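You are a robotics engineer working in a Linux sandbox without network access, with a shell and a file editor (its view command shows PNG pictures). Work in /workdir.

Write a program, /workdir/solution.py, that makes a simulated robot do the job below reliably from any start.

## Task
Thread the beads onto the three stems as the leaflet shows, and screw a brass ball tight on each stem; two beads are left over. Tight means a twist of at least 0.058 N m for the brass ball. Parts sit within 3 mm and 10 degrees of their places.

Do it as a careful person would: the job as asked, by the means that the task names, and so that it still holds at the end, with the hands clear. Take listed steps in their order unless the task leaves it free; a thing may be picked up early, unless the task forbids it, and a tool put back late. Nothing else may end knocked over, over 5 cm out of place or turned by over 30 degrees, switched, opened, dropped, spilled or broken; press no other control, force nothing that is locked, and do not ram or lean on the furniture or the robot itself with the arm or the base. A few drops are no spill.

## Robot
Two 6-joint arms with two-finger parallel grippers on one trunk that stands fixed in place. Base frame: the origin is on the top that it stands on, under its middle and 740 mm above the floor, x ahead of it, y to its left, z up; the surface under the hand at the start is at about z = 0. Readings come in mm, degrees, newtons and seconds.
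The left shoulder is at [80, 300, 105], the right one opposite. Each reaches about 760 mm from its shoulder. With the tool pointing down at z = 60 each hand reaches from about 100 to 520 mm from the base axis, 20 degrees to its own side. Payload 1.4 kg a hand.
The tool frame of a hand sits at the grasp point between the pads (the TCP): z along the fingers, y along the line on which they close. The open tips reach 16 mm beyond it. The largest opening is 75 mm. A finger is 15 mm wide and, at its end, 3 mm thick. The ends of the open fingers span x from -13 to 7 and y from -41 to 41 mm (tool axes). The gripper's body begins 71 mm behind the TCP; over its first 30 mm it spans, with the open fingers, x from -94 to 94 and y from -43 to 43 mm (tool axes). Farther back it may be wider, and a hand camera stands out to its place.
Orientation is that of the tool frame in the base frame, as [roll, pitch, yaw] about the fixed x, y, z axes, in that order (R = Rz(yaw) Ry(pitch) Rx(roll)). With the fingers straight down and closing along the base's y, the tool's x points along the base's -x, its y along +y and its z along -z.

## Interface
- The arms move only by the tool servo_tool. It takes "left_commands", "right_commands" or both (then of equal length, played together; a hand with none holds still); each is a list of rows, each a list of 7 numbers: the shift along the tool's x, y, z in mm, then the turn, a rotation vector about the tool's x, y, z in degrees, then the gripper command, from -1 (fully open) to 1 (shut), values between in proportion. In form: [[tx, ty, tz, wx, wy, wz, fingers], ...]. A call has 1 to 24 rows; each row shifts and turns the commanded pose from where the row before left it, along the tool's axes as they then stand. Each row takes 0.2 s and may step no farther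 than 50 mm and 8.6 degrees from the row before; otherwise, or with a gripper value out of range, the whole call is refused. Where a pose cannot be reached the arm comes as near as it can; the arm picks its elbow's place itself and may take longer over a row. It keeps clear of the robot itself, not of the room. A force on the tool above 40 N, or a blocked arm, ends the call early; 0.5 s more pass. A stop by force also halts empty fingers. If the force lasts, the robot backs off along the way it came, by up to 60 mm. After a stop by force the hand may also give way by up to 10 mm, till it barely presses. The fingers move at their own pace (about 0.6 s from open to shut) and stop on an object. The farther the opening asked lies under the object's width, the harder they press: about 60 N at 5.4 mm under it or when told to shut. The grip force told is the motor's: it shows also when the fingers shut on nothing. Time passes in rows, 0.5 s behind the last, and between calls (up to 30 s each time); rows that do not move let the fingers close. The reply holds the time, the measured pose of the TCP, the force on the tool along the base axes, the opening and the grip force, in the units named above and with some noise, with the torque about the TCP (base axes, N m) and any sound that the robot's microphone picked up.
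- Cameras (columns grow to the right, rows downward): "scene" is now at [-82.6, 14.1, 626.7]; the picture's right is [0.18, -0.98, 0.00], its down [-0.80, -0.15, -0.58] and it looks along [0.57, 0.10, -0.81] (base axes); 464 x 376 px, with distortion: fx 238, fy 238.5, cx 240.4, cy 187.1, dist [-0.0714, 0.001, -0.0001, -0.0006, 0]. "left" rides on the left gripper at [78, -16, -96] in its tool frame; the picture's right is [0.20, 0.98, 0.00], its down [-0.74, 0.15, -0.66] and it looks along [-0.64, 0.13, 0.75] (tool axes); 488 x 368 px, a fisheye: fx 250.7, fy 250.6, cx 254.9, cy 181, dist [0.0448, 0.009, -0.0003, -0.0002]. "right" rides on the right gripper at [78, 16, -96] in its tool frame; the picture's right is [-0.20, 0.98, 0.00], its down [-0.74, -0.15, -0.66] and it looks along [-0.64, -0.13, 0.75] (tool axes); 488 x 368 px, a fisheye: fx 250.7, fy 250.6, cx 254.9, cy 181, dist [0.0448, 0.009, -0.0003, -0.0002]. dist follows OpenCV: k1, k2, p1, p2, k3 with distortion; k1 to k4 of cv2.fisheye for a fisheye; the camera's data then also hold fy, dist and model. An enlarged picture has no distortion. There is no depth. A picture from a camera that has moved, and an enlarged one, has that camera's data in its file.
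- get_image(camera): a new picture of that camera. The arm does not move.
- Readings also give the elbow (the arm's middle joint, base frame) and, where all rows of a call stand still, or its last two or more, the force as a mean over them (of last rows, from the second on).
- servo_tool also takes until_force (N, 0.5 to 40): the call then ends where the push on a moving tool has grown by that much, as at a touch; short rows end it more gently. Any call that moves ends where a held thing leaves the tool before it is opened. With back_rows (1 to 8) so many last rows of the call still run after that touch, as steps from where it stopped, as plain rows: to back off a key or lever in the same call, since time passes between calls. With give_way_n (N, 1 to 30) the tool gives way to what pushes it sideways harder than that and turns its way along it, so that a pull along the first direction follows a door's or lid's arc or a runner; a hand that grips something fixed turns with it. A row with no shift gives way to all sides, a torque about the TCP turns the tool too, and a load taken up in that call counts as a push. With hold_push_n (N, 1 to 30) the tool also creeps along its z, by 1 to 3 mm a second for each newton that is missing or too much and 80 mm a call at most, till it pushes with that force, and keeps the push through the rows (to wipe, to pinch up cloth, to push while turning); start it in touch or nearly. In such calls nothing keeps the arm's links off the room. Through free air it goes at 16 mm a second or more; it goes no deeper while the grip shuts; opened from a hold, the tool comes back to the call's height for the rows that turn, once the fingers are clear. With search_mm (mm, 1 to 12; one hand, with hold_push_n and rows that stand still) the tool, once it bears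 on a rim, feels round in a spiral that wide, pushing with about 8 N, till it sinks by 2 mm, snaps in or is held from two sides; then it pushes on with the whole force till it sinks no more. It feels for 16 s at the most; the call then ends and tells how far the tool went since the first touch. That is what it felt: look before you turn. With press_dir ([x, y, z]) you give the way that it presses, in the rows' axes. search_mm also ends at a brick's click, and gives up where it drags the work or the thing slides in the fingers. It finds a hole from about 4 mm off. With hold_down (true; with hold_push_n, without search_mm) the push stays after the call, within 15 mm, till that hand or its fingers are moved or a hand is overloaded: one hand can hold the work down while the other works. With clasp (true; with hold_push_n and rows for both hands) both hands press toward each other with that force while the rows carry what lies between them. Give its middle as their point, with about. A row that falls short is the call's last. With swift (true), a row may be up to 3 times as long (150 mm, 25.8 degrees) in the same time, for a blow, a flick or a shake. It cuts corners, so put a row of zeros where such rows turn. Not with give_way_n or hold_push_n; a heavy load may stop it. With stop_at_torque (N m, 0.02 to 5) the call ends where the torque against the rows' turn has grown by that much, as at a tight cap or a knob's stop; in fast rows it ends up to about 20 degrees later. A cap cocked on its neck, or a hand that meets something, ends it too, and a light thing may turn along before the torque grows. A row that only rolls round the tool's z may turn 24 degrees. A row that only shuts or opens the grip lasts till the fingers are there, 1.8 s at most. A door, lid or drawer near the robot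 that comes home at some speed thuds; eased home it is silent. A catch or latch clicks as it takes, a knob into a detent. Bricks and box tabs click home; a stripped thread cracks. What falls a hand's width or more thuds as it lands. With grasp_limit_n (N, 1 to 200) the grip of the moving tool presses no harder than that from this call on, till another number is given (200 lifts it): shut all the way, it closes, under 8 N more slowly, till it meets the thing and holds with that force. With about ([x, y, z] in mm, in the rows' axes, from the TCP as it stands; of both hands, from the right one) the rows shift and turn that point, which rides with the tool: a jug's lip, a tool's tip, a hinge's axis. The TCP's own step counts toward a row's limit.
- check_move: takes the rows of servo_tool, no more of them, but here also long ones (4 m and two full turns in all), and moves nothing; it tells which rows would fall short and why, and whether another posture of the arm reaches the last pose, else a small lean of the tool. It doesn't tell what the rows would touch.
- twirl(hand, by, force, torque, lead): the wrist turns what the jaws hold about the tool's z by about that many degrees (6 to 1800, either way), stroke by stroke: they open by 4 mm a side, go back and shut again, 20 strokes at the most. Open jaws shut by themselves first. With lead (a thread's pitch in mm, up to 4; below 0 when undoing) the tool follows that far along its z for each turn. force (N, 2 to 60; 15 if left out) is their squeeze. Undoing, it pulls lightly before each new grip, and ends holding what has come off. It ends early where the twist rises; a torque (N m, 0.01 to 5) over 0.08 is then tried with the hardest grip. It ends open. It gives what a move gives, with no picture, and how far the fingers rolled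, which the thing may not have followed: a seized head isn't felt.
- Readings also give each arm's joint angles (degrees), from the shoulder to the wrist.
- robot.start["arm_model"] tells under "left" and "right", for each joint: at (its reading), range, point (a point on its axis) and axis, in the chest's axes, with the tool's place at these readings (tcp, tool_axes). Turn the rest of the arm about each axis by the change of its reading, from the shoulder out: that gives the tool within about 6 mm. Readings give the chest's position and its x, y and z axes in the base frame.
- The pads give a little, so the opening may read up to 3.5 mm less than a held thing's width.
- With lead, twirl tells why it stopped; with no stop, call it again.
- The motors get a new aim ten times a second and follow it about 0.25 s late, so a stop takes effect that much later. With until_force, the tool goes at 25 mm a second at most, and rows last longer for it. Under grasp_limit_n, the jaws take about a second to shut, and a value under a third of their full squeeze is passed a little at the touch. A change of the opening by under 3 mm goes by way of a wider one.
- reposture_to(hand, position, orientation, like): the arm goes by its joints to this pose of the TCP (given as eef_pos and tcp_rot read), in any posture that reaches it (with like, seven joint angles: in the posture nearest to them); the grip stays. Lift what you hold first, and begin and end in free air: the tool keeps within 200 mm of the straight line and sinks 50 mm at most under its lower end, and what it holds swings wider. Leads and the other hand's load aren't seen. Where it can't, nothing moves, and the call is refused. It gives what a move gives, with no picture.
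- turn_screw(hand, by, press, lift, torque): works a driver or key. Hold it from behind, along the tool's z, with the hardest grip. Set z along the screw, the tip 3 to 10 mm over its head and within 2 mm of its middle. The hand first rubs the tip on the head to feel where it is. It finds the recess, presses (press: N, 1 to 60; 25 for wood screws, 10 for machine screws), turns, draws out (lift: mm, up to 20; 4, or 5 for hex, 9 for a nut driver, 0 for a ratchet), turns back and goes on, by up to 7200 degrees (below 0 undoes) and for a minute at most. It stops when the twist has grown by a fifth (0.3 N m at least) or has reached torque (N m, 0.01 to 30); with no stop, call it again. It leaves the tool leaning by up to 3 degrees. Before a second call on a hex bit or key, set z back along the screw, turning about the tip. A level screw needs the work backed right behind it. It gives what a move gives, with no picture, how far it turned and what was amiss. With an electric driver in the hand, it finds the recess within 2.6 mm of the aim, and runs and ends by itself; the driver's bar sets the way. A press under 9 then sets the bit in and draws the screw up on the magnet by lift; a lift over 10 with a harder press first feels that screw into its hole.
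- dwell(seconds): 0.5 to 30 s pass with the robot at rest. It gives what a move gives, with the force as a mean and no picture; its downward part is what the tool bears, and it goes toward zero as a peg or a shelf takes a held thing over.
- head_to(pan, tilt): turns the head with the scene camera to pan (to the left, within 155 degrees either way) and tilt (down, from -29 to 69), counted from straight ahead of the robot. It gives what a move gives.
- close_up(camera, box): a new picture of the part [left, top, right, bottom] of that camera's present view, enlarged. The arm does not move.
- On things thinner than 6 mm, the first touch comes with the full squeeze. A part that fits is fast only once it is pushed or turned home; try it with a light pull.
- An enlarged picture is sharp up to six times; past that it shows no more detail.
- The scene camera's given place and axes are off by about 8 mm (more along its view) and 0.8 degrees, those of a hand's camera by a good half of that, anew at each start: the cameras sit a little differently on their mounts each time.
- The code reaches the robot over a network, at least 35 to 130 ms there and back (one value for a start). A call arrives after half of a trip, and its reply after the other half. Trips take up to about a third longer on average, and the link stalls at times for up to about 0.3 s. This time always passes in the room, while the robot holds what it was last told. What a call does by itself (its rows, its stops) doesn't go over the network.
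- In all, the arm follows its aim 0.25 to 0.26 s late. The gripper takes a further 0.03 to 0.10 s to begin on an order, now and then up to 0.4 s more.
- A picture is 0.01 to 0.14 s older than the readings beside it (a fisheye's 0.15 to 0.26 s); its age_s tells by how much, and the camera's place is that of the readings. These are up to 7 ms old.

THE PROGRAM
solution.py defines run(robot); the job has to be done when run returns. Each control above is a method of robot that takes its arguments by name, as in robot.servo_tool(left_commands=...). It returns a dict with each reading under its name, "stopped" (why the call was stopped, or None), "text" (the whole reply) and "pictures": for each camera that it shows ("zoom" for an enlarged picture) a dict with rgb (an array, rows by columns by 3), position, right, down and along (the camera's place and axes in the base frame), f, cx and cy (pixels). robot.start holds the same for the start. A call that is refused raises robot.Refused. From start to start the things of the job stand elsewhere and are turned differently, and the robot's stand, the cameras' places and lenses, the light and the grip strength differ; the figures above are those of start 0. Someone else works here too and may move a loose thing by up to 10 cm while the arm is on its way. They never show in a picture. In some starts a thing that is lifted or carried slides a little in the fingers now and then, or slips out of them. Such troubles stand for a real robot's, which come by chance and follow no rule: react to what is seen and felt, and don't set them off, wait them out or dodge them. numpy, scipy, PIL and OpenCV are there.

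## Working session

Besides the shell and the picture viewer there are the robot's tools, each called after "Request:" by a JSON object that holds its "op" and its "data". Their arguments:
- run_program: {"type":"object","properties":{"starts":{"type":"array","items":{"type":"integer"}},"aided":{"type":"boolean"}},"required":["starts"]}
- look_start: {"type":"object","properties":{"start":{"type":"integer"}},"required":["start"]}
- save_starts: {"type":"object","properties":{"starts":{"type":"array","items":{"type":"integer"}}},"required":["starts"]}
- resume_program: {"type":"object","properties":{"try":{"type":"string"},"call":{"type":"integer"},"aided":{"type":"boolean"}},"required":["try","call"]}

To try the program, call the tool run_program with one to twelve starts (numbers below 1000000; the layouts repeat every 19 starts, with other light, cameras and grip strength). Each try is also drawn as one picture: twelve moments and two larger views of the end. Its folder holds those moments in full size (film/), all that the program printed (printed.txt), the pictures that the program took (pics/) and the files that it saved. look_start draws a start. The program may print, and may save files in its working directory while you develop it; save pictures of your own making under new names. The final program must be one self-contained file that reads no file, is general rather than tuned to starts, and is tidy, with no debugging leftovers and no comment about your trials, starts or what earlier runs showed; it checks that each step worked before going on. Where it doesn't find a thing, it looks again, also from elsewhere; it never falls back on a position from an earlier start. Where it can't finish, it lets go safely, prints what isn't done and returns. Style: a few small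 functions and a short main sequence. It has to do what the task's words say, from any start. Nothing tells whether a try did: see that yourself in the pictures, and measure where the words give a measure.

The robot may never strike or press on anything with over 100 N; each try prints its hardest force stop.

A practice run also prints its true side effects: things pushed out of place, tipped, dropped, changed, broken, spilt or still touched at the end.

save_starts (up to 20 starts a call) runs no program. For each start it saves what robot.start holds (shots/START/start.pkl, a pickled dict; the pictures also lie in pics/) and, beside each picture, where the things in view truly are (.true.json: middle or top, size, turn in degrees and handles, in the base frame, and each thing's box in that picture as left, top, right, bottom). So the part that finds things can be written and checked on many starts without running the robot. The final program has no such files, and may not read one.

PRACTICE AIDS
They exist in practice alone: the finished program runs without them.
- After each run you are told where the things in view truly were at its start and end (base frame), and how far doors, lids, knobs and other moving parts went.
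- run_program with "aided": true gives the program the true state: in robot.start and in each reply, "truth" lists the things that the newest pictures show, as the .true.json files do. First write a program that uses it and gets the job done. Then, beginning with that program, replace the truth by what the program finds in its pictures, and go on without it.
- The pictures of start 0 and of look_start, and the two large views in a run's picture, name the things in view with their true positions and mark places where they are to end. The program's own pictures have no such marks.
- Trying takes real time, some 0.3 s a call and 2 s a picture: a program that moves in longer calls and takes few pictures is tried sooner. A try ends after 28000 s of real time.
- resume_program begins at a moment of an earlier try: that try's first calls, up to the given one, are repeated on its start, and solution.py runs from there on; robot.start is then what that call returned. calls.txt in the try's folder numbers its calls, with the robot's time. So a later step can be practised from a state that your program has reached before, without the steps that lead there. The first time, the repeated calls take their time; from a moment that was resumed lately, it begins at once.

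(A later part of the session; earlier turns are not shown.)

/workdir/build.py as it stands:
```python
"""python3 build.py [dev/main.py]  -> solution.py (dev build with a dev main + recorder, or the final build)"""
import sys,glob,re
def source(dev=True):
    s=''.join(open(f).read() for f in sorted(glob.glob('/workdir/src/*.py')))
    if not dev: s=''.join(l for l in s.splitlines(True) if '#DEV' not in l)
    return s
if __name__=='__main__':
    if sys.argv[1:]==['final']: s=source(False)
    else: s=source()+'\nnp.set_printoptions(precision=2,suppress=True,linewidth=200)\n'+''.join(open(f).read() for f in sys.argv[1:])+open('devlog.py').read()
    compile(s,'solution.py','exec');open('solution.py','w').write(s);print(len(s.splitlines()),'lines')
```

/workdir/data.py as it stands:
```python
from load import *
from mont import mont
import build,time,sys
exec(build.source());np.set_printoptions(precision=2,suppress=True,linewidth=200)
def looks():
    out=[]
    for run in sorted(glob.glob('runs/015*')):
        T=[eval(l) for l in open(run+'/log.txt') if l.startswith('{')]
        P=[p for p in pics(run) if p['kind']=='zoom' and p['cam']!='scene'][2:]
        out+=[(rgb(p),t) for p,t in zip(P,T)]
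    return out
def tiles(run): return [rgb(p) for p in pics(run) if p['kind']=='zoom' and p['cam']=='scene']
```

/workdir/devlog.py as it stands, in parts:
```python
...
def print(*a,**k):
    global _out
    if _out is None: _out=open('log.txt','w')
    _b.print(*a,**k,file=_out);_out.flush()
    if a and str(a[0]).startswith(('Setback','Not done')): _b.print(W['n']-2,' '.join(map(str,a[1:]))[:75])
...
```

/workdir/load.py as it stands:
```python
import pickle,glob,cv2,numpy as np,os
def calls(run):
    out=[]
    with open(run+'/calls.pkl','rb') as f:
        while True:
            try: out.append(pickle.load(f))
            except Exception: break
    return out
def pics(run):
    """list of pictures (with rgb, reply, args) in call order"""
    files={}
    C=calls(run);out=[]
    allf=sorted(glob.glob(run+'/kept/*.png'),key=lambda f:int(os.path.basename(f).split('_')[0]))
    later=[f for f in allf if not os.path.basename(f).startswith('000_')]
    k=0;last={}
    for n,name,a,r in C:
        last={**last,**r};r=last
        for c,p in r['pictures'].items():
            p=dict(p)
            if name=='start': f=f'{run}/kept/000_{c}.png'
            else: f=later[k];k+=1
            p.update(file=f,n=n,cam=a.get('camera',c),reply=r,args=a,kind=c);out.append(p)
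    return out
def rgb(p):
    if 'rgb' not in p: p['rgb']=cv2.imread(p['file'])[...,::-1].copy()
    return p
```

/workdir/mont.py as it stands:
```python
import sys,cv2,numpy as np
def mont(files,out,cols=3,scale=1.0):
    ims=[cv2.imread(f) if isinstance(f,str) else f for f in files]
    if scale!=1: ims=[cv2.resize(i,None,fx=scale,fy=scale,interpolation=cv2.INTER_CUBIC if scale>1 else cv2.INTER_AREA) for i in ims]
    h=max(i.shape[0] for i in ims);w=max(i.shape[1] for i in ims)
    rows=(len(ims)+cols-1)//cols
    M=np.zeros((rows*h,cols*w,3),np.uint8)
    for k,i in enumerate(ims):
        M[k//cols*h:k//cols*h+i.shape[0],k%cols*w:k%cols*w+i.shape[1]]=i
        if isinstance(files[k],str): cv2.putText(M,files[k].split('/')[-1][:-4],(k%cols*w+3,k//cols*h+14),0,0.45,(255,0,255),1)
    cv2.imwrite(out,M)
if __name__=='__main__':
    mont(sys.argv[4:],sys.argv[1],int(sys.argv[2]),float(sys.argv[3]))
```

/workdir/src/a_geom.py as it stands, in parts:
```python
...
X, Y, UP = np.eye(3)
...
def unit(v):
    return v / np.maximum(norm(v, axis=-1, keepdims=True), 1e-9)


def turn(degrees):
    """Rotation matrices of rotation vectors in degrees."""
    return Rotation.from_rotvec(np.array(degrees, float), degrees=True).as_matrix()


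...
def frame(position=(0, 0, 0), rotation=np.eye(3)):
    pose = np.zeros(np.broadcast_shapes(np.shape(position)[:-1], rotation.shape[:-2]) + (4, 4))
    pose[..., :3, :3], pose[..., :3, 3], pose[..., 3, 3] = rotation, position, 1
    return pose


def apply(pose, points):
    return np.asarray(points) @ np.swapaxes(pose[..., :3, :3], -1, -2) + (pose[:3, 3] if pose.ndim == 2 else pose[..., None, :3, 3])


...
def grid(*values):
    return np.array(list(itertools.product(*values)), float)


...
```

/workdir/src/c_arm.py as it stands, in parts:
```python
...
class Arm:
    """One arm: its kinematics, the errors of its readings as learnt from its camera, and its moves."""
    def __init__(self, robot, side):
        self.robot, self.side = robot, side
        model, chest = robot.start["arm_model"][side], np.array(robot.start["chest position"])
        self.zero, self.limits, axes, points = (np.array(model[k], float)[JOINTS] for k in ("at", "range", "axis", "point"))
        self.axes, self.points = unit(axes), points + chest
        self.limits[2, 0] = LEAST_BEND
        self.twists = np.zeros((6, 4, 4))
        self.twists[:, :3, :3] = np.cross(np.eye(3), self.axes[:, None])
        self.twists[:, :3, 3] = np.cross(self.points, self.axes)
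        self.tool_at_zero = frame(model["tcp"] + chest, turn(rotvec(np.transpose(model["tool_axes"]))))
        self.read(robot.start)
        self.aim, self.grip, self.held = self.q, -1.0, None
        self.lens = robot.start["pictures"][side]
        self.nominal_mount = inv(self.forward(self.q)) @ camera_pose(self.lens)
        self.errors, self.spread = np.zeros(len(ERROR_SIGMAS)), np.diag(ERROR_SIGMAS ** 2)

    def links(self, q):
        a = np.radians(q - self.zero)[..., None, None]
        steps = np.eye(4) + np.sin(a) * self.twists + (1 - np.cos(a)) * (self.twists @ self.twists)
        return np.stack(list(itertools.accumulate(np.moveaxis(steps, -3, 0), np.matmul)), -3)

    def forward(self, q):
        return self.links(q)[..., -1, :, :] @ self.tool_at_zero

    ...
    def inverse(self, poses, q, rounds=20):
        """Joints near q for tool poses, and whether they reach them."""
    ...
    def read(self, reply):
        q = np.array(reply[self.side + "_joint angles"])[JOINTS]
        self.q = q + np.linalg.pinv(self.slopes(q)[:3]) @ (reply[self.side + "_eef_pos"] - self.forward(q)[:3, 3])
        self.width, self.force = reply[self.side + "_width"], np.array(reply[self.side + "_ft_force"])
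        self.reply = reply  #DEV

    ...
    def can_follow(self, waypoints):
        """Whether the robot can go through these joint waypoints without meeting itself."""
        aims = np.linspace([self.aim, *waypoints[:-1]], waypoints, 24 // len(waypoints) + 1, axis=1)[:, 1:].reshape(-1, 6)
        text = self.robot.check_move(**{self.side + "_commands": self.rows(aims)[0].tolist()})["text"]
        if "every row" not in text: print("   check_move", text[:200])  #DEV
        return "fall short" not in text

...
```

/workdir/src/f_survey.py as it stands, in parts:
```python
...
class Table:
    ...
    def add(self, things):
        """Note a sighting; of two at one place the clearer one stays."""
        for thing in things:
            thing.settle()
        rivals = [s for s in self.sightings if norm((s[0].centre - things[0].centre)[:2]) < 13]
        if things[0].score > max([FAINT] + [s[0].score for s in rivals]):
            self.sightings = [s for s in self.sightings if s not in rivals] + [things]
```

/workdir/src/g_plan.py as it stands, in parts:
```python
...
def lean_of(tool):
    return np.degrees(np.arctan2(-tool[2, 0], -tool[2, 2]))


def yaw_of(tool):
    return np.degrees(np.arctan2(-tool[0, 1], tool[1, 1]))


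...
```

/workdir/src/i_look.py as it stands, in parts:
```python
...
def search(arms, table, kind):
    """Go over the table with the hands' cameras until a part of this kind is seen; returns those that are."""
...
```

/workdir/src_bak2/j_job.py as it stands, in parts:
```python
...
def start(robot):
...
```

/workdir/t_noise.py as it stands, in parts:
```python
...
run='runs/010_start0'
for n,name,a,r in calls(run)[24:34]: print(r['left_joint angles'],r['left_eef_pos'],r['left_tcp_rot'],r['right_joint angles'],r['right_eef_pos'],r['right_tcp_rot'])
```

View /workdir/v/a.png

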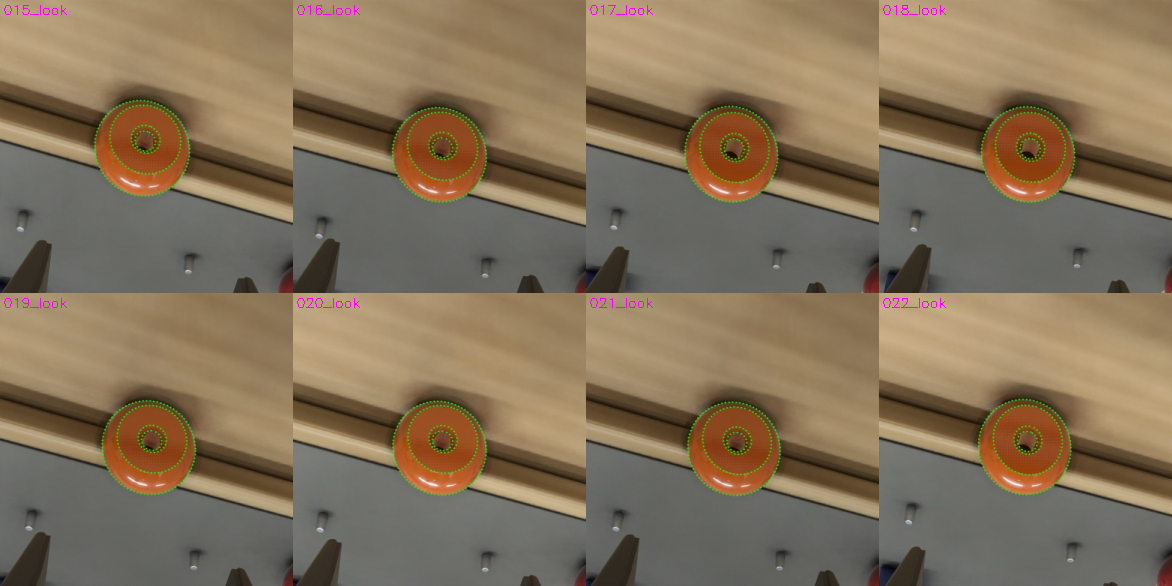

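```bash
cd /workdir && cat > t_col.py <<'E'
exec(open('data.py').read())
import re,collections
OUT=[];why=collections.Counter();tails=collections.Counter()
for run in sorted(glob.glob('runs/025*')):
    C=calls(run)
    class R: start=C[0][3]
    for c,p in R.start['pictures'].items(): p['rgb']=None
    A={s:Arm(R,s) for s in('left','right')};seen=set()
    for n,name,k,r in C[1:]:
        if 'left_joint angles' in r:
            for a in A.values(): a.read(r)
        if name!='check_move': continue
        side=list(k)[0].split('_')[0];a=A[side];o=A['left' if side=='right' else 'right']
        P=[a.forward(a.q)]
        for row in k[side+'_commands']: P.append(P[-1]@frame(row[:3],turn(row[3:6])))
        key=(side,*np.round(P[-1][:3].ravel()*([20,20,20,.3]*3)))
        if key in seen: continue
        seen.add(key)
        m=re.search(r'\(row (\d+): ([^;]*); short by ([\d.]+) mm and ([\d.]+) degrees;?([^)]*)',r['text'])
        Q=[a.q]
        for p in P[1:(int(m[1])+1 if m else None)]: Q.append(a.inverse(p,Q[-1])[0])
        if m: why[m[2]]+=1;tails[re.sub(r'[-\d.]+','#',m[5])]+=1
        OUT.append(dict(run=run,side=side,Q=np.array(Q),why=m and m[2],short=m and (float(m[3]),float(m[4])),other=o.q,last=P[-1],tail=m and m[5],n=len(P)-1))
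print(len(OUT),why,tails);pickle.dump(OUT,open('col.pkl','wb'));print(A['left'].points,A['left'].axes,A['left'].zero)
E
python3 t_col.py
```

```text
1936 Counter({"the arm would meet the robot's body": 1192, 'the arm would meet the other arm': 347}) Counter({' no clear posture reaches the last pose from here': 769, ' no clear posture reaches the last pose from here; it does with the tool turned by [#, #, #] degrees about the base axes': 714, ' another posture of the arm reaches the last pose': 56})
[[ 59.9 300.   64. ]
 [ 79.9 299.8 104.9]
 [191.4 298.7 344.2]
 [443.5 296.1 352.2]
 [482.4 295.7 277.9]
 [442.6 295.5 242.9]] [[ 0.    0.   -1.  ]
 [ 0.01  1.    0.  ]
 [ 0.01  1.    0.  ]
 [ 0.01  1.    0.  ]
 [ 1.   -0.01 -0.01]
 [ 0.01  0.02  1.  ]] [ 0.58 24.98 76.98 78.49 89.02  0.92]
```

```bash
cd /workdir && cat > t_col2.py <<'E'
exec(open('data.py').read())
class R: start=pickle.load(open('shots/0/start.pkl','rb'))
A={s:Arm(R,s) for s in('left','right')}
D=pickle.load(open('col.pkl','rb'))
def seg(p,a,b):
    t=np.clip((p-a)@(b-a)/norm(b-a)**2,0,1);return norm(p-a-t[...,None]*(b-a),axis=-1)
def feats(side,q,other):
    a=A[side];o=A['left' if side=='right' else 'right'];T=a.forward(q)
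    J=[apply(l,p) for l,p in zip(a.links(q),a.points)];K=[apply(l,p) for l,p in zip(o.links(other),o.points)]
    parts={'fing':grid((7,-13),(-20,20),(16,-20)),'body':grid(np.linspace(-94,94,11),(-43,0,43),(-71,-101)),'cam':np.array([[78,16*(1 if side=='right' else -1),-96]]),'wrist':np.array([[-44,0,z] for z in(-110,-150,-190)])}
    obs={'col':(J[0]*[1,1,0],J[0]+60*UP),'upper':(J[1],J[2]),'fore':(J[2],J[3]-60*unit(J[3]-J[2])),'trunk':(0*UP,700*UP),'ocol':(K[0]*[1,1,0],K[0]+60*UP),'oupper':(K[1],K[2])}
    return {(p,o):seg(apply(T,P),*O).min() for p,P in parts.items() for o,O in obs.items()}
if __name__=='__main__':
  ok=[feats(d['side'],q,d['other']) for d in D for q in d['Q'][max(1,len(d['Q'])-4):len(d['Q'])-bool(d['why'])]]
  keys=list(ok[0]);OK=np.array([[f[k] for k in keys] for f in ok]);lo=np.percentile(OK,0.3,axis=0)
  for why in("the arm would meet the robot's body",'the arm would meet the other arm'):
    F=np.array([[f[k] for k in keys] for f in [feats(d['side'],d['Q'][-1],d['other']) for d in D if d['why']==why]]);print(why,len(F))
    for i,k in enumerate(keys):
        if lo[i]<200: print('  ',k,'ok',np.percentile(OK[:,i],[0,0.3,3,20]).round(),'fail',np.percentile(F[:,i],[0,10,50,90,100]).round())
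E
python3 t_col2.py
```

```text
the arm would meet the robot's body 1192
   ('fing', 'col') ok [55. 60. 77. 94.] fail [ 54.  75.  87. 500. 508.]
   ('fing', 'upper') ok [47. 53. 64. 80.] fail [ 40.  62.  70. 347. 430.]
   ('fing', 'trunk') ok [111. 120. 167. 231.] fail [142. 224. 238. 303. 387.]
   ('fing', 'ocol') ok [ 51.  67.  75. 435.] fail [ 66.  81. 505. 562. 644.]
   ('fing', 'oupper') ok [ 60.  76.  90. 447.] fail [ 91. 107. 522. 578. 654.]
   ('body', 'col') ok [21. 27. 34. 65.] fail [ 11.  40.  61. 382. 454.]
   ('body', 'upper') ok [12. 16. 27. 49.] fail [ 10.  26.  46. 259. 324.]
   ('body', 'fore') ok [113. 117. 122. 132.] fail [113. 126. 138. 160. 188.]
   ('body', 'trunk') ok [ 59.  70. 104. 161.] fail [102. 124. 179. 219. 340.]
   ('body', 'ocol') ok [ 58.  64.  79. 387.] fail [ 54.  75. 456. 490. 617.]
   ('body', 'oupper') ok [ 43.  46.  55. 395.] fail [ 44.  64. 465. 497. 614.]
   ('cam', 'col') ok [ 57.  62.  70. 116.] fail [ 50.  79. 134. 404. 484.]
   ('cam', 'upper') ok [ 47.  57.  66. 102.] fail [ 38.  66. 119. 280. 344.]
   ('cam', 'fore') ok [122. 130. 140. 160.] fail [123. 145. 192. 219. 227.]
   ('cam', 'trunk') ok [ 83. 100. 130. 201.] fail [125. 153. 306. 370. 454.]
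   ('cam', 'ocol') ok [136. 172. 204. 429.] fail [163. 217. 559. 644. 732.]
   ('cam', 'oupper') ok [155. 185. 214. 432.] fail [179. 227. 555. 653. 745.]
   ('wrist', 'col') ok [112. 117. 124. 148.] fail [ 94. 114. 131. 464. 516.]
   ('wrist', 'upper') ok [ 95. 105. 118. 141.] fail [ 77. 108. 125. 271. 294.]
   ('wrist', 'fore') ok [71. 72. 74. 77.] fail [ 72.  76.  81.  95. 105.]
   ('wrist', 'trunk') ok [119. 135. 168. 231.] fail [159. 200. 247. 342. 432.]
   ('wrist', 'ocol') ok [119. 124. 138. 459.] fail [114. 138. 524. 597. 709.]
   ('wrist', 'oupper') ok [107. 113. 122. 455.] fail [108. 136. 517. 606. 722.]
the arm would meet the other arm 347
   ('fing', 'col') ok [55. 60. 77. 94.] fail [459. 493. 502. 539. 563.]
   ('fing', 'upper') ok [47. 53. 64. 80.] fail [266. 294. 342. 367. 417.]
   ('fing', 'trunk') ok [111. 120. 167. 231.] fail [182. 221. 231. 263. 283.]
   ('fing', 'ocol') ok [ 51.  67.  75. 435.] fail [ 34.  59.  72. 129. 154.]
   ('fing', 'oupper') ok [ 60.  76.  90. 447.] fail [ 33.  52.  80. 129. 143.]
   ('body', 'col') ok [21. 27. 34. 65.] fail [359. 383. 396. 451. 462.]
   ('body', 'upper') ok [12. 16. 27. 49.] fail [153. 201. 237. 262. 318.]
   ('body', 'fore') ok [113. 117. 122. 132.] fail [116. 123. 152. 162. 182.]
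   ('body', 'trunk') ok [ 59.  70. 104. 161.] fail [ 78. 104. 117. 167. 218.]
   ('body', 'ocol') ok [ 58.  64.  79. 387.] fail [ 51.  62.  96. 132. 144.]
   ('body', 'oupper') ok [ 43.  46.  55. 395.] fail [17. 37. 53. 69. 83.]
   ('cam', 'col') ok [ 57.  62.  70. 116.] fail [386. 412. 446. 523. 537.]
   ('cam', 'upper') ok [ 47.  57.  66. 102.] fail [177. 221. 274. 297. 331.]
   ('cam', 'fore') ok [122. 130. 140. 160.] fail [133. 155. 182. 199. 211.]
   ('cam', 'trunk') ok [ 83. 100. 130. 201.] fail [100. 130. 149. 264. 296.]
   ('cam', 'ocol') ok [136. 172. 204. 429.] fail [124. 148. 183. 227. 264.]
   ('cam', 'oupper') ok [155. 185. 214. 432.] fail [140. 157. 181. 206. 230.]
   ('wrist', 'col') ok [112. 117. 124. 148.] fail [476. 495. 507. 519. 531.]
   ('wrist', 'upper') ok [ 95. 105. 118. 141.] fail [249. 252. 270. 277. 290.]
   ('wrist', 'fore') ok [71. 72. 74. 77.] fail [ 72.  77.  88.  93. 102.]
   ('wrist', 'trunk') ok [119. 135. 168. 231.] fail [158. 173. 197. 219. 269.]
   ('wrist', 'ocol') ok [119. 124. 138. 459.] fail [102. 128. 153. 187. 196.]
   ('wrist', 'oupper') ok [107. 113. 122. 455.] fail [ 85. 102. 113. 121. 133.]
```

```bash
cd /workdir && cat > t_col3.py <<'E'
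exec(open('t_col2.py').read().split("if __name__")[0])
for run,at in (('72',(133,218)),('75',(140,276)),('62',(119,230))):
    S=[d for d in D if d['run'].endswith(run) and norm(d['last'][:2,3]-at)<25 and d['last'][2,3]<40];print(run,len(S));seen={}
    for d in S:
        k=(d['side'][0],round(yaw_of(d['last'])/10)*10,round(lean_of(d['last'])/5)*5)
        seen.setdefault(k,f"{len(d['Q'])-1}{'' if not d['why'] else d['why'][-4]}{'' if not d['why'] else {'no':'x','an':'A'}[d['tail'].split()[0][:2]]+'t'*('turned' in d['tail'])}" if d['why'] else 'OK')
    for s in 'lr':
        for y in sorted({k[1] for k in seen if k[0]==s}): print(' ',s,y,' '.join(f"{k[2]}:{v}" for k,v in sorted(seen.items()) if k[:2]==(s,y)))
E
python3 t_col3.py; sed -n '/STEP 7_0/,/STEP 7_4/p' runs/025_start62/log.txt | grep -v check_move | cut -c1-150 | head -50
```

```text
72 817
  l -170 10:9bx
  l -160 10:12bx 15:12bx
  l -150 10:12bx 15:19bx 20:20bx
  l -140 10:12bx 15:12bx 20:12bx 25:19bxt
  l -130 10:12bx 15:12bx 20:12bx 25:12bxt 30:12bxt
  l -120 10:12bx 15:12bx 20:12bx 25:12bx 30:12bxt 35:12bxt
  l -110 10:12bx 15:12bx 20:12bx 25:12bx 30:12bxt 35:12bxt
  l -100 10:15bxt 15:12bxt 20:12bxt 25:12bxt 30:12bxt 35:12bxt 40:12bxt
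  l -90 10:12bx 15:12bx 20:12bx 25:12bxt 30:16bxt 35:16bxt
  l -80 10:15bxt 15:15bx 20:16bx 25:16bx 30:16bx
  l 0 10:12bxt 15:12bxt 20:12bxt 25:12bxt 30:15bxt
  l 10 10:12bxt 15:12bxt 20:12bxt 25:12bxt 30:12bxt 35:12bx
  l 20 10:12bxt 15:12bxt 20:12bxt 25:12bxt 30:12bxt 35:12bx
  l 30 10:12bxt 15:12bxt 20:12bxt 25:12bxt 30:12bx
  l 40 10:19bxt 15:19bxt 20:19bxt 25:19bxt
  l 50 10:19bxt 15:19bxt 20:20bxt
  l 60 10:12bxt 15:12bxt
  r 30 25:12 xt 30:12 x
  r 40 25:12 x 30:12 x 35:12 x
  r 50 25:12 x 30:12 x 35:12 x
  r 60 20:15bx 25:12 x 30:12 x 35:12 x 40:12 x
  r 70 25:18bx 30:12 x 35:12 x 40:19bx
  r 80 25:16 x 30:12 x 35:13 x 40:19bx
  r 90 25:16 x 30:12 x 35:14 x 40:19bx
  r 100 30:13 x 35:18bx
  r 110 30:18bx 35:18bx
  r 120 30:18bx
  r 130 30:18bx
75 119
  l -110 -30:12bxt
  l -100 -35:20bxt -30:13bxt -25:18bxt -20:18bxt
  l -90 -30:23bxt -25:19bA -20:18bxt -15:18bxt
  l 50 -25:12bA -20:18bxt -15:17bxt
  l 60 -20:18bxt
  l 70 -40:OK -35:17bA -30:12bxt -25:17bxt
  l 80 -45:12bxt -40:13bA -35:12bxt -30:18bxt
  r 60 40:12 x 45:12 x
  r 70 35:14 x 40:12 x 45:12 x
  r 80 30:12 x 35:14 x 40:14 x 45:12 x
  r 110 35:12 xt
  r 120 35:17 xt
  r 130 35:17 xt
62 276
  l -160 5:17bx 10:17bx
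  l -150 15:18bx 20:8bx
  l -140 20:18bx
  l -30 -30:19bA -25:OK
  l -20 -30:OK
  l 20 -20:OK -15:20bA -10:18bxt -5:18bxt
  l 30 -30:12bxt -25:12bxt -20:17bxt -15:18bxt
  l 40 -30:12bxt
  r 40 35:12 x 40:12 x
  r 50 25:12 x 30:12 x 35:12 x 40:12 x
  r 60 20:12 x 25:12 x 30:12 x 35:12 x 40:12 x
  r 70 20:13 x 25:12 x 30:12 x 35:12 x 40:13 x
  r 80 35:18bx 40:18bx
  r 90 35:19bx 40:19bx
  r 100 30:19bx 35:19bx
  r 110 30:19bx 35:19bx
  r 120 25:21bxt 30:20bx 35:20bx
  r 130 25:21bx 30:21bxt 35:21bxt
  r 140 30:22bxt 35:22bxt
  r 150 35:23bxt
STEP 7_0 put_on_stem (('red', 'round'), 1) t 458.8 call 295 14:36:18
  plan [119.93 243.67   8.7 ] 0 left 6.6 [ 20. -20.] [-3.  0.  9.] 34.6
   fit 68 look 2 [-8.04  0.67  0.45] 1 [('red round', 87), ('red barrel', 49)]
   TRUE look ('red', 'round') depth 0.6 across [ 7.02 -1.24  0.47] tilt 0 1
  plan [111.89 244.33   8.7 ] 0 left 9.9 [-20. -30.] [-1.5  0.  12.9] 34.6
   fit 69 look 2 [0.91 1.42 1.48] 0 [('red round', 90), ('red barrel', 43)]
   TRUE look ('red', 'round') depth 1.4 across [ 6.06 -2.66  0.25] tilt 0 0
  plan [112.8  245.75   8.7 ] 0 left 9.9 [-20. -30.] [-1.5  0.  12.9] 34.6
   fit 70 look 2 [ 0.3  -0.24  1.71] 0 [('red round', 88), ('red barrel', 46)]
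   TRUE look ('red', 'round') depth 1.7 across [ 5.74 -2.44  0.28] tilt 0 0
  plan [113.1  245.52   8.7 ] 0 left 9.9 [-20. -30.] [-1.5  0.  12.9] 34.6
   fit 71 look 2 [-0.21 -0.03  1.75] 0 [('red round', 88), ('red barrel', 49)]
   TRUE look ('red', 'round') depth 1.7 across [ 5.95 -2.4   0.29] tilt 0 0
  plan [112.89 245.49   8.7 ] 0 left 10.0 [-20. -30.] [-1.5 -0.  12.9] 34.6
   fit 72 look 2 [0.05 0.26 1.37] 0 [('red round', 85), ('red barrel', 48)]
   TRUE look ('red', 'round') depth 1.3 across [ 5.93 -2.64  0.26] tilt 0 0
  plan [112.94 245.75   8.7 ] 0 left 10.0 [-20. -30.] [-1.5  0.  12.9] 34.6
   fit 73 look 2 [-0.25 -0.25  1.67] 0 [('red round', 88), ('red barrel', 48)]
   TRUE look ('red', 'round') depth 1.7 across [ 6.16 -2.42  0.29] tilt 0 0
  plan [112.69 245.5    8.7 ] 0 left 10.0 [-20. -30.] [-1.5  0.  12.9] 34.6
   fit 74 look 2 [ 0.32 -0.    1.4 ] 0 [('red round', 82), ('red barrel', 41)]
   TRUE look ('red', 'round') depth 1.4 across [ 5.86 -2.38  0.26] tilt 0 0
  plan [113.01 245.49   8.7 ] 0 left 10.0 [-20. -30.] [-1.5  0.  12.9] 34.6
   fit 75 look 2 [-0.13  0.08  1.44] 0 [('red round', 89), ('red barrel', 49)]
   TRUE look ('red', 'round') depth 1.4 across [ 5.97 -2.48  0.3 ] tilt 0 0
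Setback: the red round doesn't come into clear view
STEP 7_1 put_on_stem (('red', 'round'), 1) t 758.1 call 439 14:48:19
   fit 76 scene base [0.96 0.26 0.53 0.78] [ 6.1  -0.2  -0.07 -0.12  0.06  0.16]
survey [266.1 -31.2   0. ] [0.   0.   0.16] 13 [(('blue', 'cube'), array([267., 187.,  20.]), 60, 0), (('teal', 'disc'), array([ 263., -293.,   17.]),
  plan [120.29 243.79   8.7 ] 0 left 6.6 [ 20. -20.] [-3.  0.  9.] 34.6
   fit 78 look 2 [-8.5   0.57  0.61] 1 [('red round', 84), ('red barrel', 51)]
   TRUE look ('red', 'round') depth 0.8 across [ 7.09 -1.3   0.53] tilt 0 1
  plan [111.79 244.36   8.7 ] 0 left 10.0 [-21. -30.] [-1.5  0.  12.9] 34.6
   fit 79 look 2 [1.05 1.13 1.6 ] 0 [('red round', 89), ('red barrel', 46)]
   TRUE look ('red', 'round') depth 1.6 across [ 6.   -2.42  0.28] tilt 0 0
  plan [112.85 245.49   8.7 ] 0 left 9.9 [-20. -30.] [-1.5  0.  12.9] 34.6
   fit 80 look 2 [ 0.06 -0.1   1.73] 0 [('red round', 90), ('red barrel', 48)]
   TRUE look ('red', 'round') depth 1.8 across [ 5.91 -2.32  0.32] tilt 0 0
  plan [112.91 245.39   8.7 ] 0 left 10.0 [-19. -30.] [-1.5  0.  12.9] 34.6
   fit 81 look 2 [-0.19  0.35  1.67] 0 [('red round', 87), ('red barrel', 47)]
   TRUE look ('red', 'round') depth 1.6 across [ 6.14 -2.66  0.25] tilt 0 0
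  plan [112.71 245.74   8.7 ] 0 left 10.0 [-20. -30.] [-1.5  0.  12.9] 34.6
   fit 82 look 2 [ 0.26 -0.32  1.58] 0 [('red round', 86), ('red barrel', 47)]
   TRUE look ('red', 'round') depth 1.6 across [ 5.88 -2.33  0.28] tilt 0 0
  plan [112.97 245.42   8.7 ] 0 left 9.9 [-20. -30.] [-1.5  0.  12.9] 34.6
   fit 83 look 2 [-0.    0.28  1.77] 0 [('red round', 90), ('red barrel', 45)]
   TRUE look ('red', 'round') depth 1.7 across [ 5.87 -2.63  0.25] tilt 0 0
  plan [112.97 245.7    8.7 ] 0 left 10.0 [-20. -30.] [-1.5  0.  12.9] 34.6
   fit 84 look 2 [-0.35 -0.18  1.93] 0 [('red round', 85), ('red barrel', 48)]
   TRUE look ('red', 'round') depth 1.9 across [ 6.22 -2.45  0.26] tilt 0 0
```

```bash
cd /workdir && f(){ sed -n "/STEP $2/,/STEP $3/p" runs/025_start$1/log.txt | grep -v "check_move\|nudge\|survey\| base " | cut -c1-165; }; echo 59; f 59 6_0 6_2; echo 64;  f 64 6_0 6_1;  echo 75;  f 75 6_0 6_1
```

```text
59
STEP 6_0 put_on_stem (('white', 'cube'), 1) t 453.6 call 267 14:36:59
  plan [293.8  310.33   7.9 ] 90 left 8.1 [ 96. -25.] [-1.5  0.  10.3] 29.8
   fit 65 look 1 [-2.07 -6.99 -0.09] 89 [('white cube', 48), ('white disc', 18)]
   TRUE look ('white', 'cube') depth 0.1 across [1.43 6.61 0.25] tilt 90 89
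  plan [291.73 303.34   7.9 ] 90 left 7.2 [ 96. -25.] [-1.5  0.  10.3] 29.8
   shut cube 15.6 16.1
   TRUE hand ('white', 'cube') depth -1.3 across [0.86 3.86 0.58] tilt 90 98
   fit 66 in hand 31 [-3.07  0.35 11.65] moved [-2.59  0.61  0.7 ] 8.2
  set down [280. 390.   0.] 155 [-30.  33.]
  plan [280.   390.    10.09] 155 left 3.7 [-30.   5.] [-1.5  0.   9. ] 29.8
   fit 67 look 1 [-11.97   7.47  -3.43] 1 [('white cube', 90), ('white disc', 43)]
   TRUE look ('white', 'cube') depth -0.9 across [1.67 1.4  0.53] tilt 0 1
  plan [268.03 397.47   7.9 ] 0 left 4.7 [-32.  30.] [ 1.5 -0.  11.6] 29.8
   fit 68 look 1 [ 1.4  -0.65 -2.26] 1 [('white cube', 87), ('white disc', 38)]
   TRUE look ('white', 'cube') depth -2.3 across [1.49 1.38 0.84] tilt 0 1
  plan [269.43 396.82   7.9 ] 0 left 4.5 [-32.  30.] [ 1.5  0.  11.6] 29.8
   shut cube 15.9 14.5
   TRUE hand ('white', 'cube') depth -2.2 across [0.87 0.76 0.92] tilt 0 2
   fit 69 in hand 39 [ 0.96  0.14 11.91] moved [-1.39 -0.41 -0.18] 1.7
  hover [-0. 32.]
   TRUE hand ('white', 'cube') depth -3.1 across [0.43 0.64 1.05] tilt 1 9
   fit 72 in hand 37 [ 0.58  0.25 14.16] moved [-0.37  0.12  2.24] 9.3
   tilt 9.4 gap 4.9
  hover [-0. 41.]
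   TRUE hand ('white', 'cube') depth 0.1 across [-0.01 -0.16 -0.11] tilt 10 9
   fit 75 in hand 44 [ 1.4   0.14 11.51] moved [ 0.81 -0.11 -2.64] 9.3
   tilt 9.0 gap 9.3
  hover [-0. 32.]
   TRUE hand ('white', 'cube') depth -2.1 across [ 0.46 -0.36  0.92] tilt 1 9
   fit 78 in hand 36 [ 0.83  0.23 13.85] moved [-0.57  0.09  2.33] 8.9
   tilt 8.8 gap 6.4
  hover [-0. 41.]
   TRUE hand ('white', 'cube') depth -0.1 across [-0.1   0.28 -0.25] tilt 10 9
   fit 81 in hand 50 [ 1.25  0.2  11.78] moved [ 0.42 -0.03 -2.07] 8.9
   tilt 8.6 gap 10.4
  hover [-0. 32.]
   TRUE hand ('white', 'cube') depth -2.7 across [ 0.36 -0.19  0.72] tilt 1 9
   fit 84 in hand 39 [ 0.84  0.22 13.95] moved [-0.42  0.03  2.17] 9.3
   tilt 9.5 gap 7.4
Setback: the white cube doesn't go onto its stem
STEP 6_1 put_on_stem (('white', 'cube'), 1) t 569.5 call 348 14:40:24
  set down [280. 390.   0.] 0 [-30.  41.]
  plan [280.  390.    7.9] 0 left 4.6 [-30.  30.] [ 1.5  0.  11.6] 29.8
   fit 87 look 1 [-1.95 -0.86 -2.87] 2 [('white cube', 87), ('white disc', 37)]
   TRUE look ('white', 'cube') depth -3.7 across [1.78 2.66 0.54] tilt 0 2
  plan [278.05 389.14   7.9 ] 0 left 4.5 [-30.  30.] [ 1.5  0.  11.6] 29.8
   shut cube 15.8 16.9
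   TRUE hand ('white', 'cube') depth -2.6 across [1.06 1.06 1.08] tilt 0 2
   fit 88 in hand 35 [ 0.84  0.1  11.87] moved [-0.61  0.04  0.22] 1.4
  hover [-0. 31.]
   TRUE hand ('white', 'cube') depth -1.2 across [0.41 0.02 0.87] tilt 1 10
   fit 91 in hand 34 [ 1.31  0.02 12.84] moved [ 0.47 -0.07  0.97] 9.5
   tilt 9.6 gap 5.8
  hover [-0. 41.]
   TRUE hand ('white', 'cube') depth -0.1 across [ 0.04 -0.56 -0.05] tilt 10 9
   fit 94 in hand 51 [ 1.17  0.18 11.45] moved [-0.14  0.15 -1.39] 9.4
   tilt 9.1 gap 9.2
  hover [-0. 31.]
   TRUE hand ('white', 'cube') depth -2.9 across [0.46 0.4  1.07] tilt 1 9
   fit 97 in hand 35 [ 0.57  0.27 13.83] moved [-0.6   0.1   2.38] 9.3
   tilt 9.5 gap 4.9
  hover [-0. 41.]
   TRUE hand ('white', 'cube') depth -0.3 across [0.1  0.31 0.46] tilt 10 9
   fit 100 in hand 45 [ 1.22  0.12 11.4 ] moved [ 0.65 -0.15 -2.43] 9.4
   tilt 9.1 gap 7.7
  hover [-0. 31.]
   TRUE hand ('white', 'cube') depth -2.4 across [0.48 0.33 1.09] tilt 1 10
   fit 103 in hand 35 [ 0.49  0.22 13.98] moved [-0.73  0.1   2.58] 9.5
   tilt 9.7 gap 6.1
Setback: the white cube doesn't go onto its stem
STEP 6_2 put_on_stem (('white', 'cube'), 1) t 661.1 call 418 14:42:52
64
STEP 6_0 put_on_stem (('white', 'cube'), 1) t 356.8 call 244 14:33:11
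  plan [332.29 317.62   7.9 ] 0 left 6.7 [-84.  30.] [ 1.5  0.  11.6] 29.8
   fit 66 look 1 [-3.72 -2.05 -3.11] 2 [('white cube', 83), ('white disc', 48)]
   TRUE look ('white', 'cube') depth -2.5 across [ 2.67 -0.92  1.63] tilt 0 2
  plan [328.57 315.57   7.9 ] 0 left 6.0 [-90.  30.] [ 1.5  0.  11.6] 29.8
   shut cube 16.0 16.5
   TRUE hand ('white', 'cube') depth -0.8 across [ 2.88 -0.79  2.21] tilt 1 1
   fit 67 in hand 41 [ 0.73  0.11 11.49] moved [-1.05 -0.76 -0.32] 1.1
  hover [ 1. 31.]
   TRUE hand ('white', 'cube') depth -3.0 across [ 0.37 -0.05  0.77] tilt 1 10
   fit 70 in hand 37 [-0.17  0.19 14.45] moved [-0.91  0.08  2.96] 10.1
   tilt 10.4 gap 4.2
  hover [ 1. 41.]
   TRUE hand ('white', 'cube') depth -0.9 across [-0.05  0.41 -0.01] tilt 9 16
   fit 73 in hand 38 [ 0.11  0.12 12.24] moved [ 0.28 -0.07 -2.21] 15.9
   tilt 15.5 gap 9.2
  hover [ 1. 25.]
   TRUE hand ('white', 'cube') depth -3.4 across [1.64 0.28 2.74] tilt 6 15
   fit 76 in hand 35 [ 1.52  0.27 15.53] moved [1.41 0.15 3.29] 15.4
   tilt 15.3 gap 3.9
  hover [ 1. 41.]
   TRUE hand ('white', 'cube') depth -0.8 across [-0.22  0.51 -0.63] tilt 9 17
   fit 79 in hand 37 [ 0.2   0.09 11.91] moved [-1.31 -0.18 -3.62] 17.9
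   tilt 17.5 gap 10.9
  hover [ 1. 23.]
   TRUE hand ('white', 'cube') depth -3.5 across [1.7  0.32 2.55] tilt 9 48
   fit 82 in hand 30 [ 2.08  0.26 15.95] moved [1.87 0.16 4.04] 47.8
   tilt 47.9 gap 4.2
Setback: the white cube doesn't go onto its stem
STEP 6_1 put_on_stem (('white', 'cube'), 1) t 428.6 call 300 14:35:59
75
STEP 6_0 put_on_stem (('white', 'cube'), 1) t 426.3 call 279 14:36:16
  plan [277.69 283.97  19.9 ] 0 left 5.4 [39. 30.] [ 1.5  0.  11.6] 29.8
   fit 71 look 2 [-1.2  -0.26 -1.1 ] 1 [('white cube', 91), ('white disc', 37)]
   TRUE look ('white', 'cube') depth -0.8 across [0.6  0.22 0.69] tilt 0 1
  plan [276.49 283.71  19.9 ] 0 left 4.6 [39. 30.] [ 1.5  0.  11.6] 29.8
   shut cube 15.7 18.8
   TRUE hand ('white', 'cube') depth 0.0 across [0.37 0.5  1.34] tilt 1 2
   fit 72 in hand 35 [ 1.    0.15 11.26] moved [-0.7   1.24  0.21] 1.3
  hover [ 1. 31.]
   TRUE hand ('white', 'cube') depth -1.4 across [ 0.42 -0.03  0.92] tilt 1 11
   fit 75 in hand 39 [ 1.22  0.04 12.58] moved [ 0.23 -0.11  1.31] 10.2
   tilt 10.6 gap 5.7
  hover [ 1. 41.]
   TRUE hand ('white', 'cube') depth -0.3 across [0.11 0.07 0.48] tilt 11 10
   fit 78 in hand 39 [ 1.28  0.05 10.99] moved [ 0.06  0.01 -1.59] 10.6
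   tilt 10.1 gap 7.7
  hover [ 1. 31.]
   TRUE hand ('white', 'cube') depth -1.5 across [0.22 0.2  0.55] tilt 1 9
   fit 81 in hand 39 [ 0.81  0.23 13.06] moved [-0.47  0.18  2.06] 9.5
   tilt 9.5 gap 7.0
  hover [ 1. 40.]
   TRUE hand ('white', 'cube') depth -0.2 across [0.1  0.09 0.43] tilt 10 8
   fit 84 in hand 42 [ 1.27  0.07 11.1 ] moved [ 0.46 -0.16 -1.96] 8.8
   tilt 8.5 gap 8.7
  hover [ 1. 31.]
   TRUE hand ('white', 'cube') depth -2.2 across [0.21 0.12 0.53] tilt 2 10
   fit 87 in hand 40 [ 1.03  0.12 12.83] moved [-0.24  0.05  1.73] 9.5
   tilt 9.6 gap 5.8
Setback: the white cube doesn't go onto its stem
STEP 6_1 put_on_stem (('white', 'cube'), 1) t 493.9 call 334 14:38:06
```

```bash
cd /workdir && python3 mont.py v/a.png 4 0.8 runs/025_start59/fits/0{65,66,69,72,75,78}* runs/025_start64/fits/0{67,70,73}* runs/025_start75/fits/0{72,75,78}*; ls runs/025_start59/fits/0{69,72}*
```

```text
runs/025_start59/fits/069_in_hand.jpg
runs/025_start59/fits/072_in_hand.jpg
```

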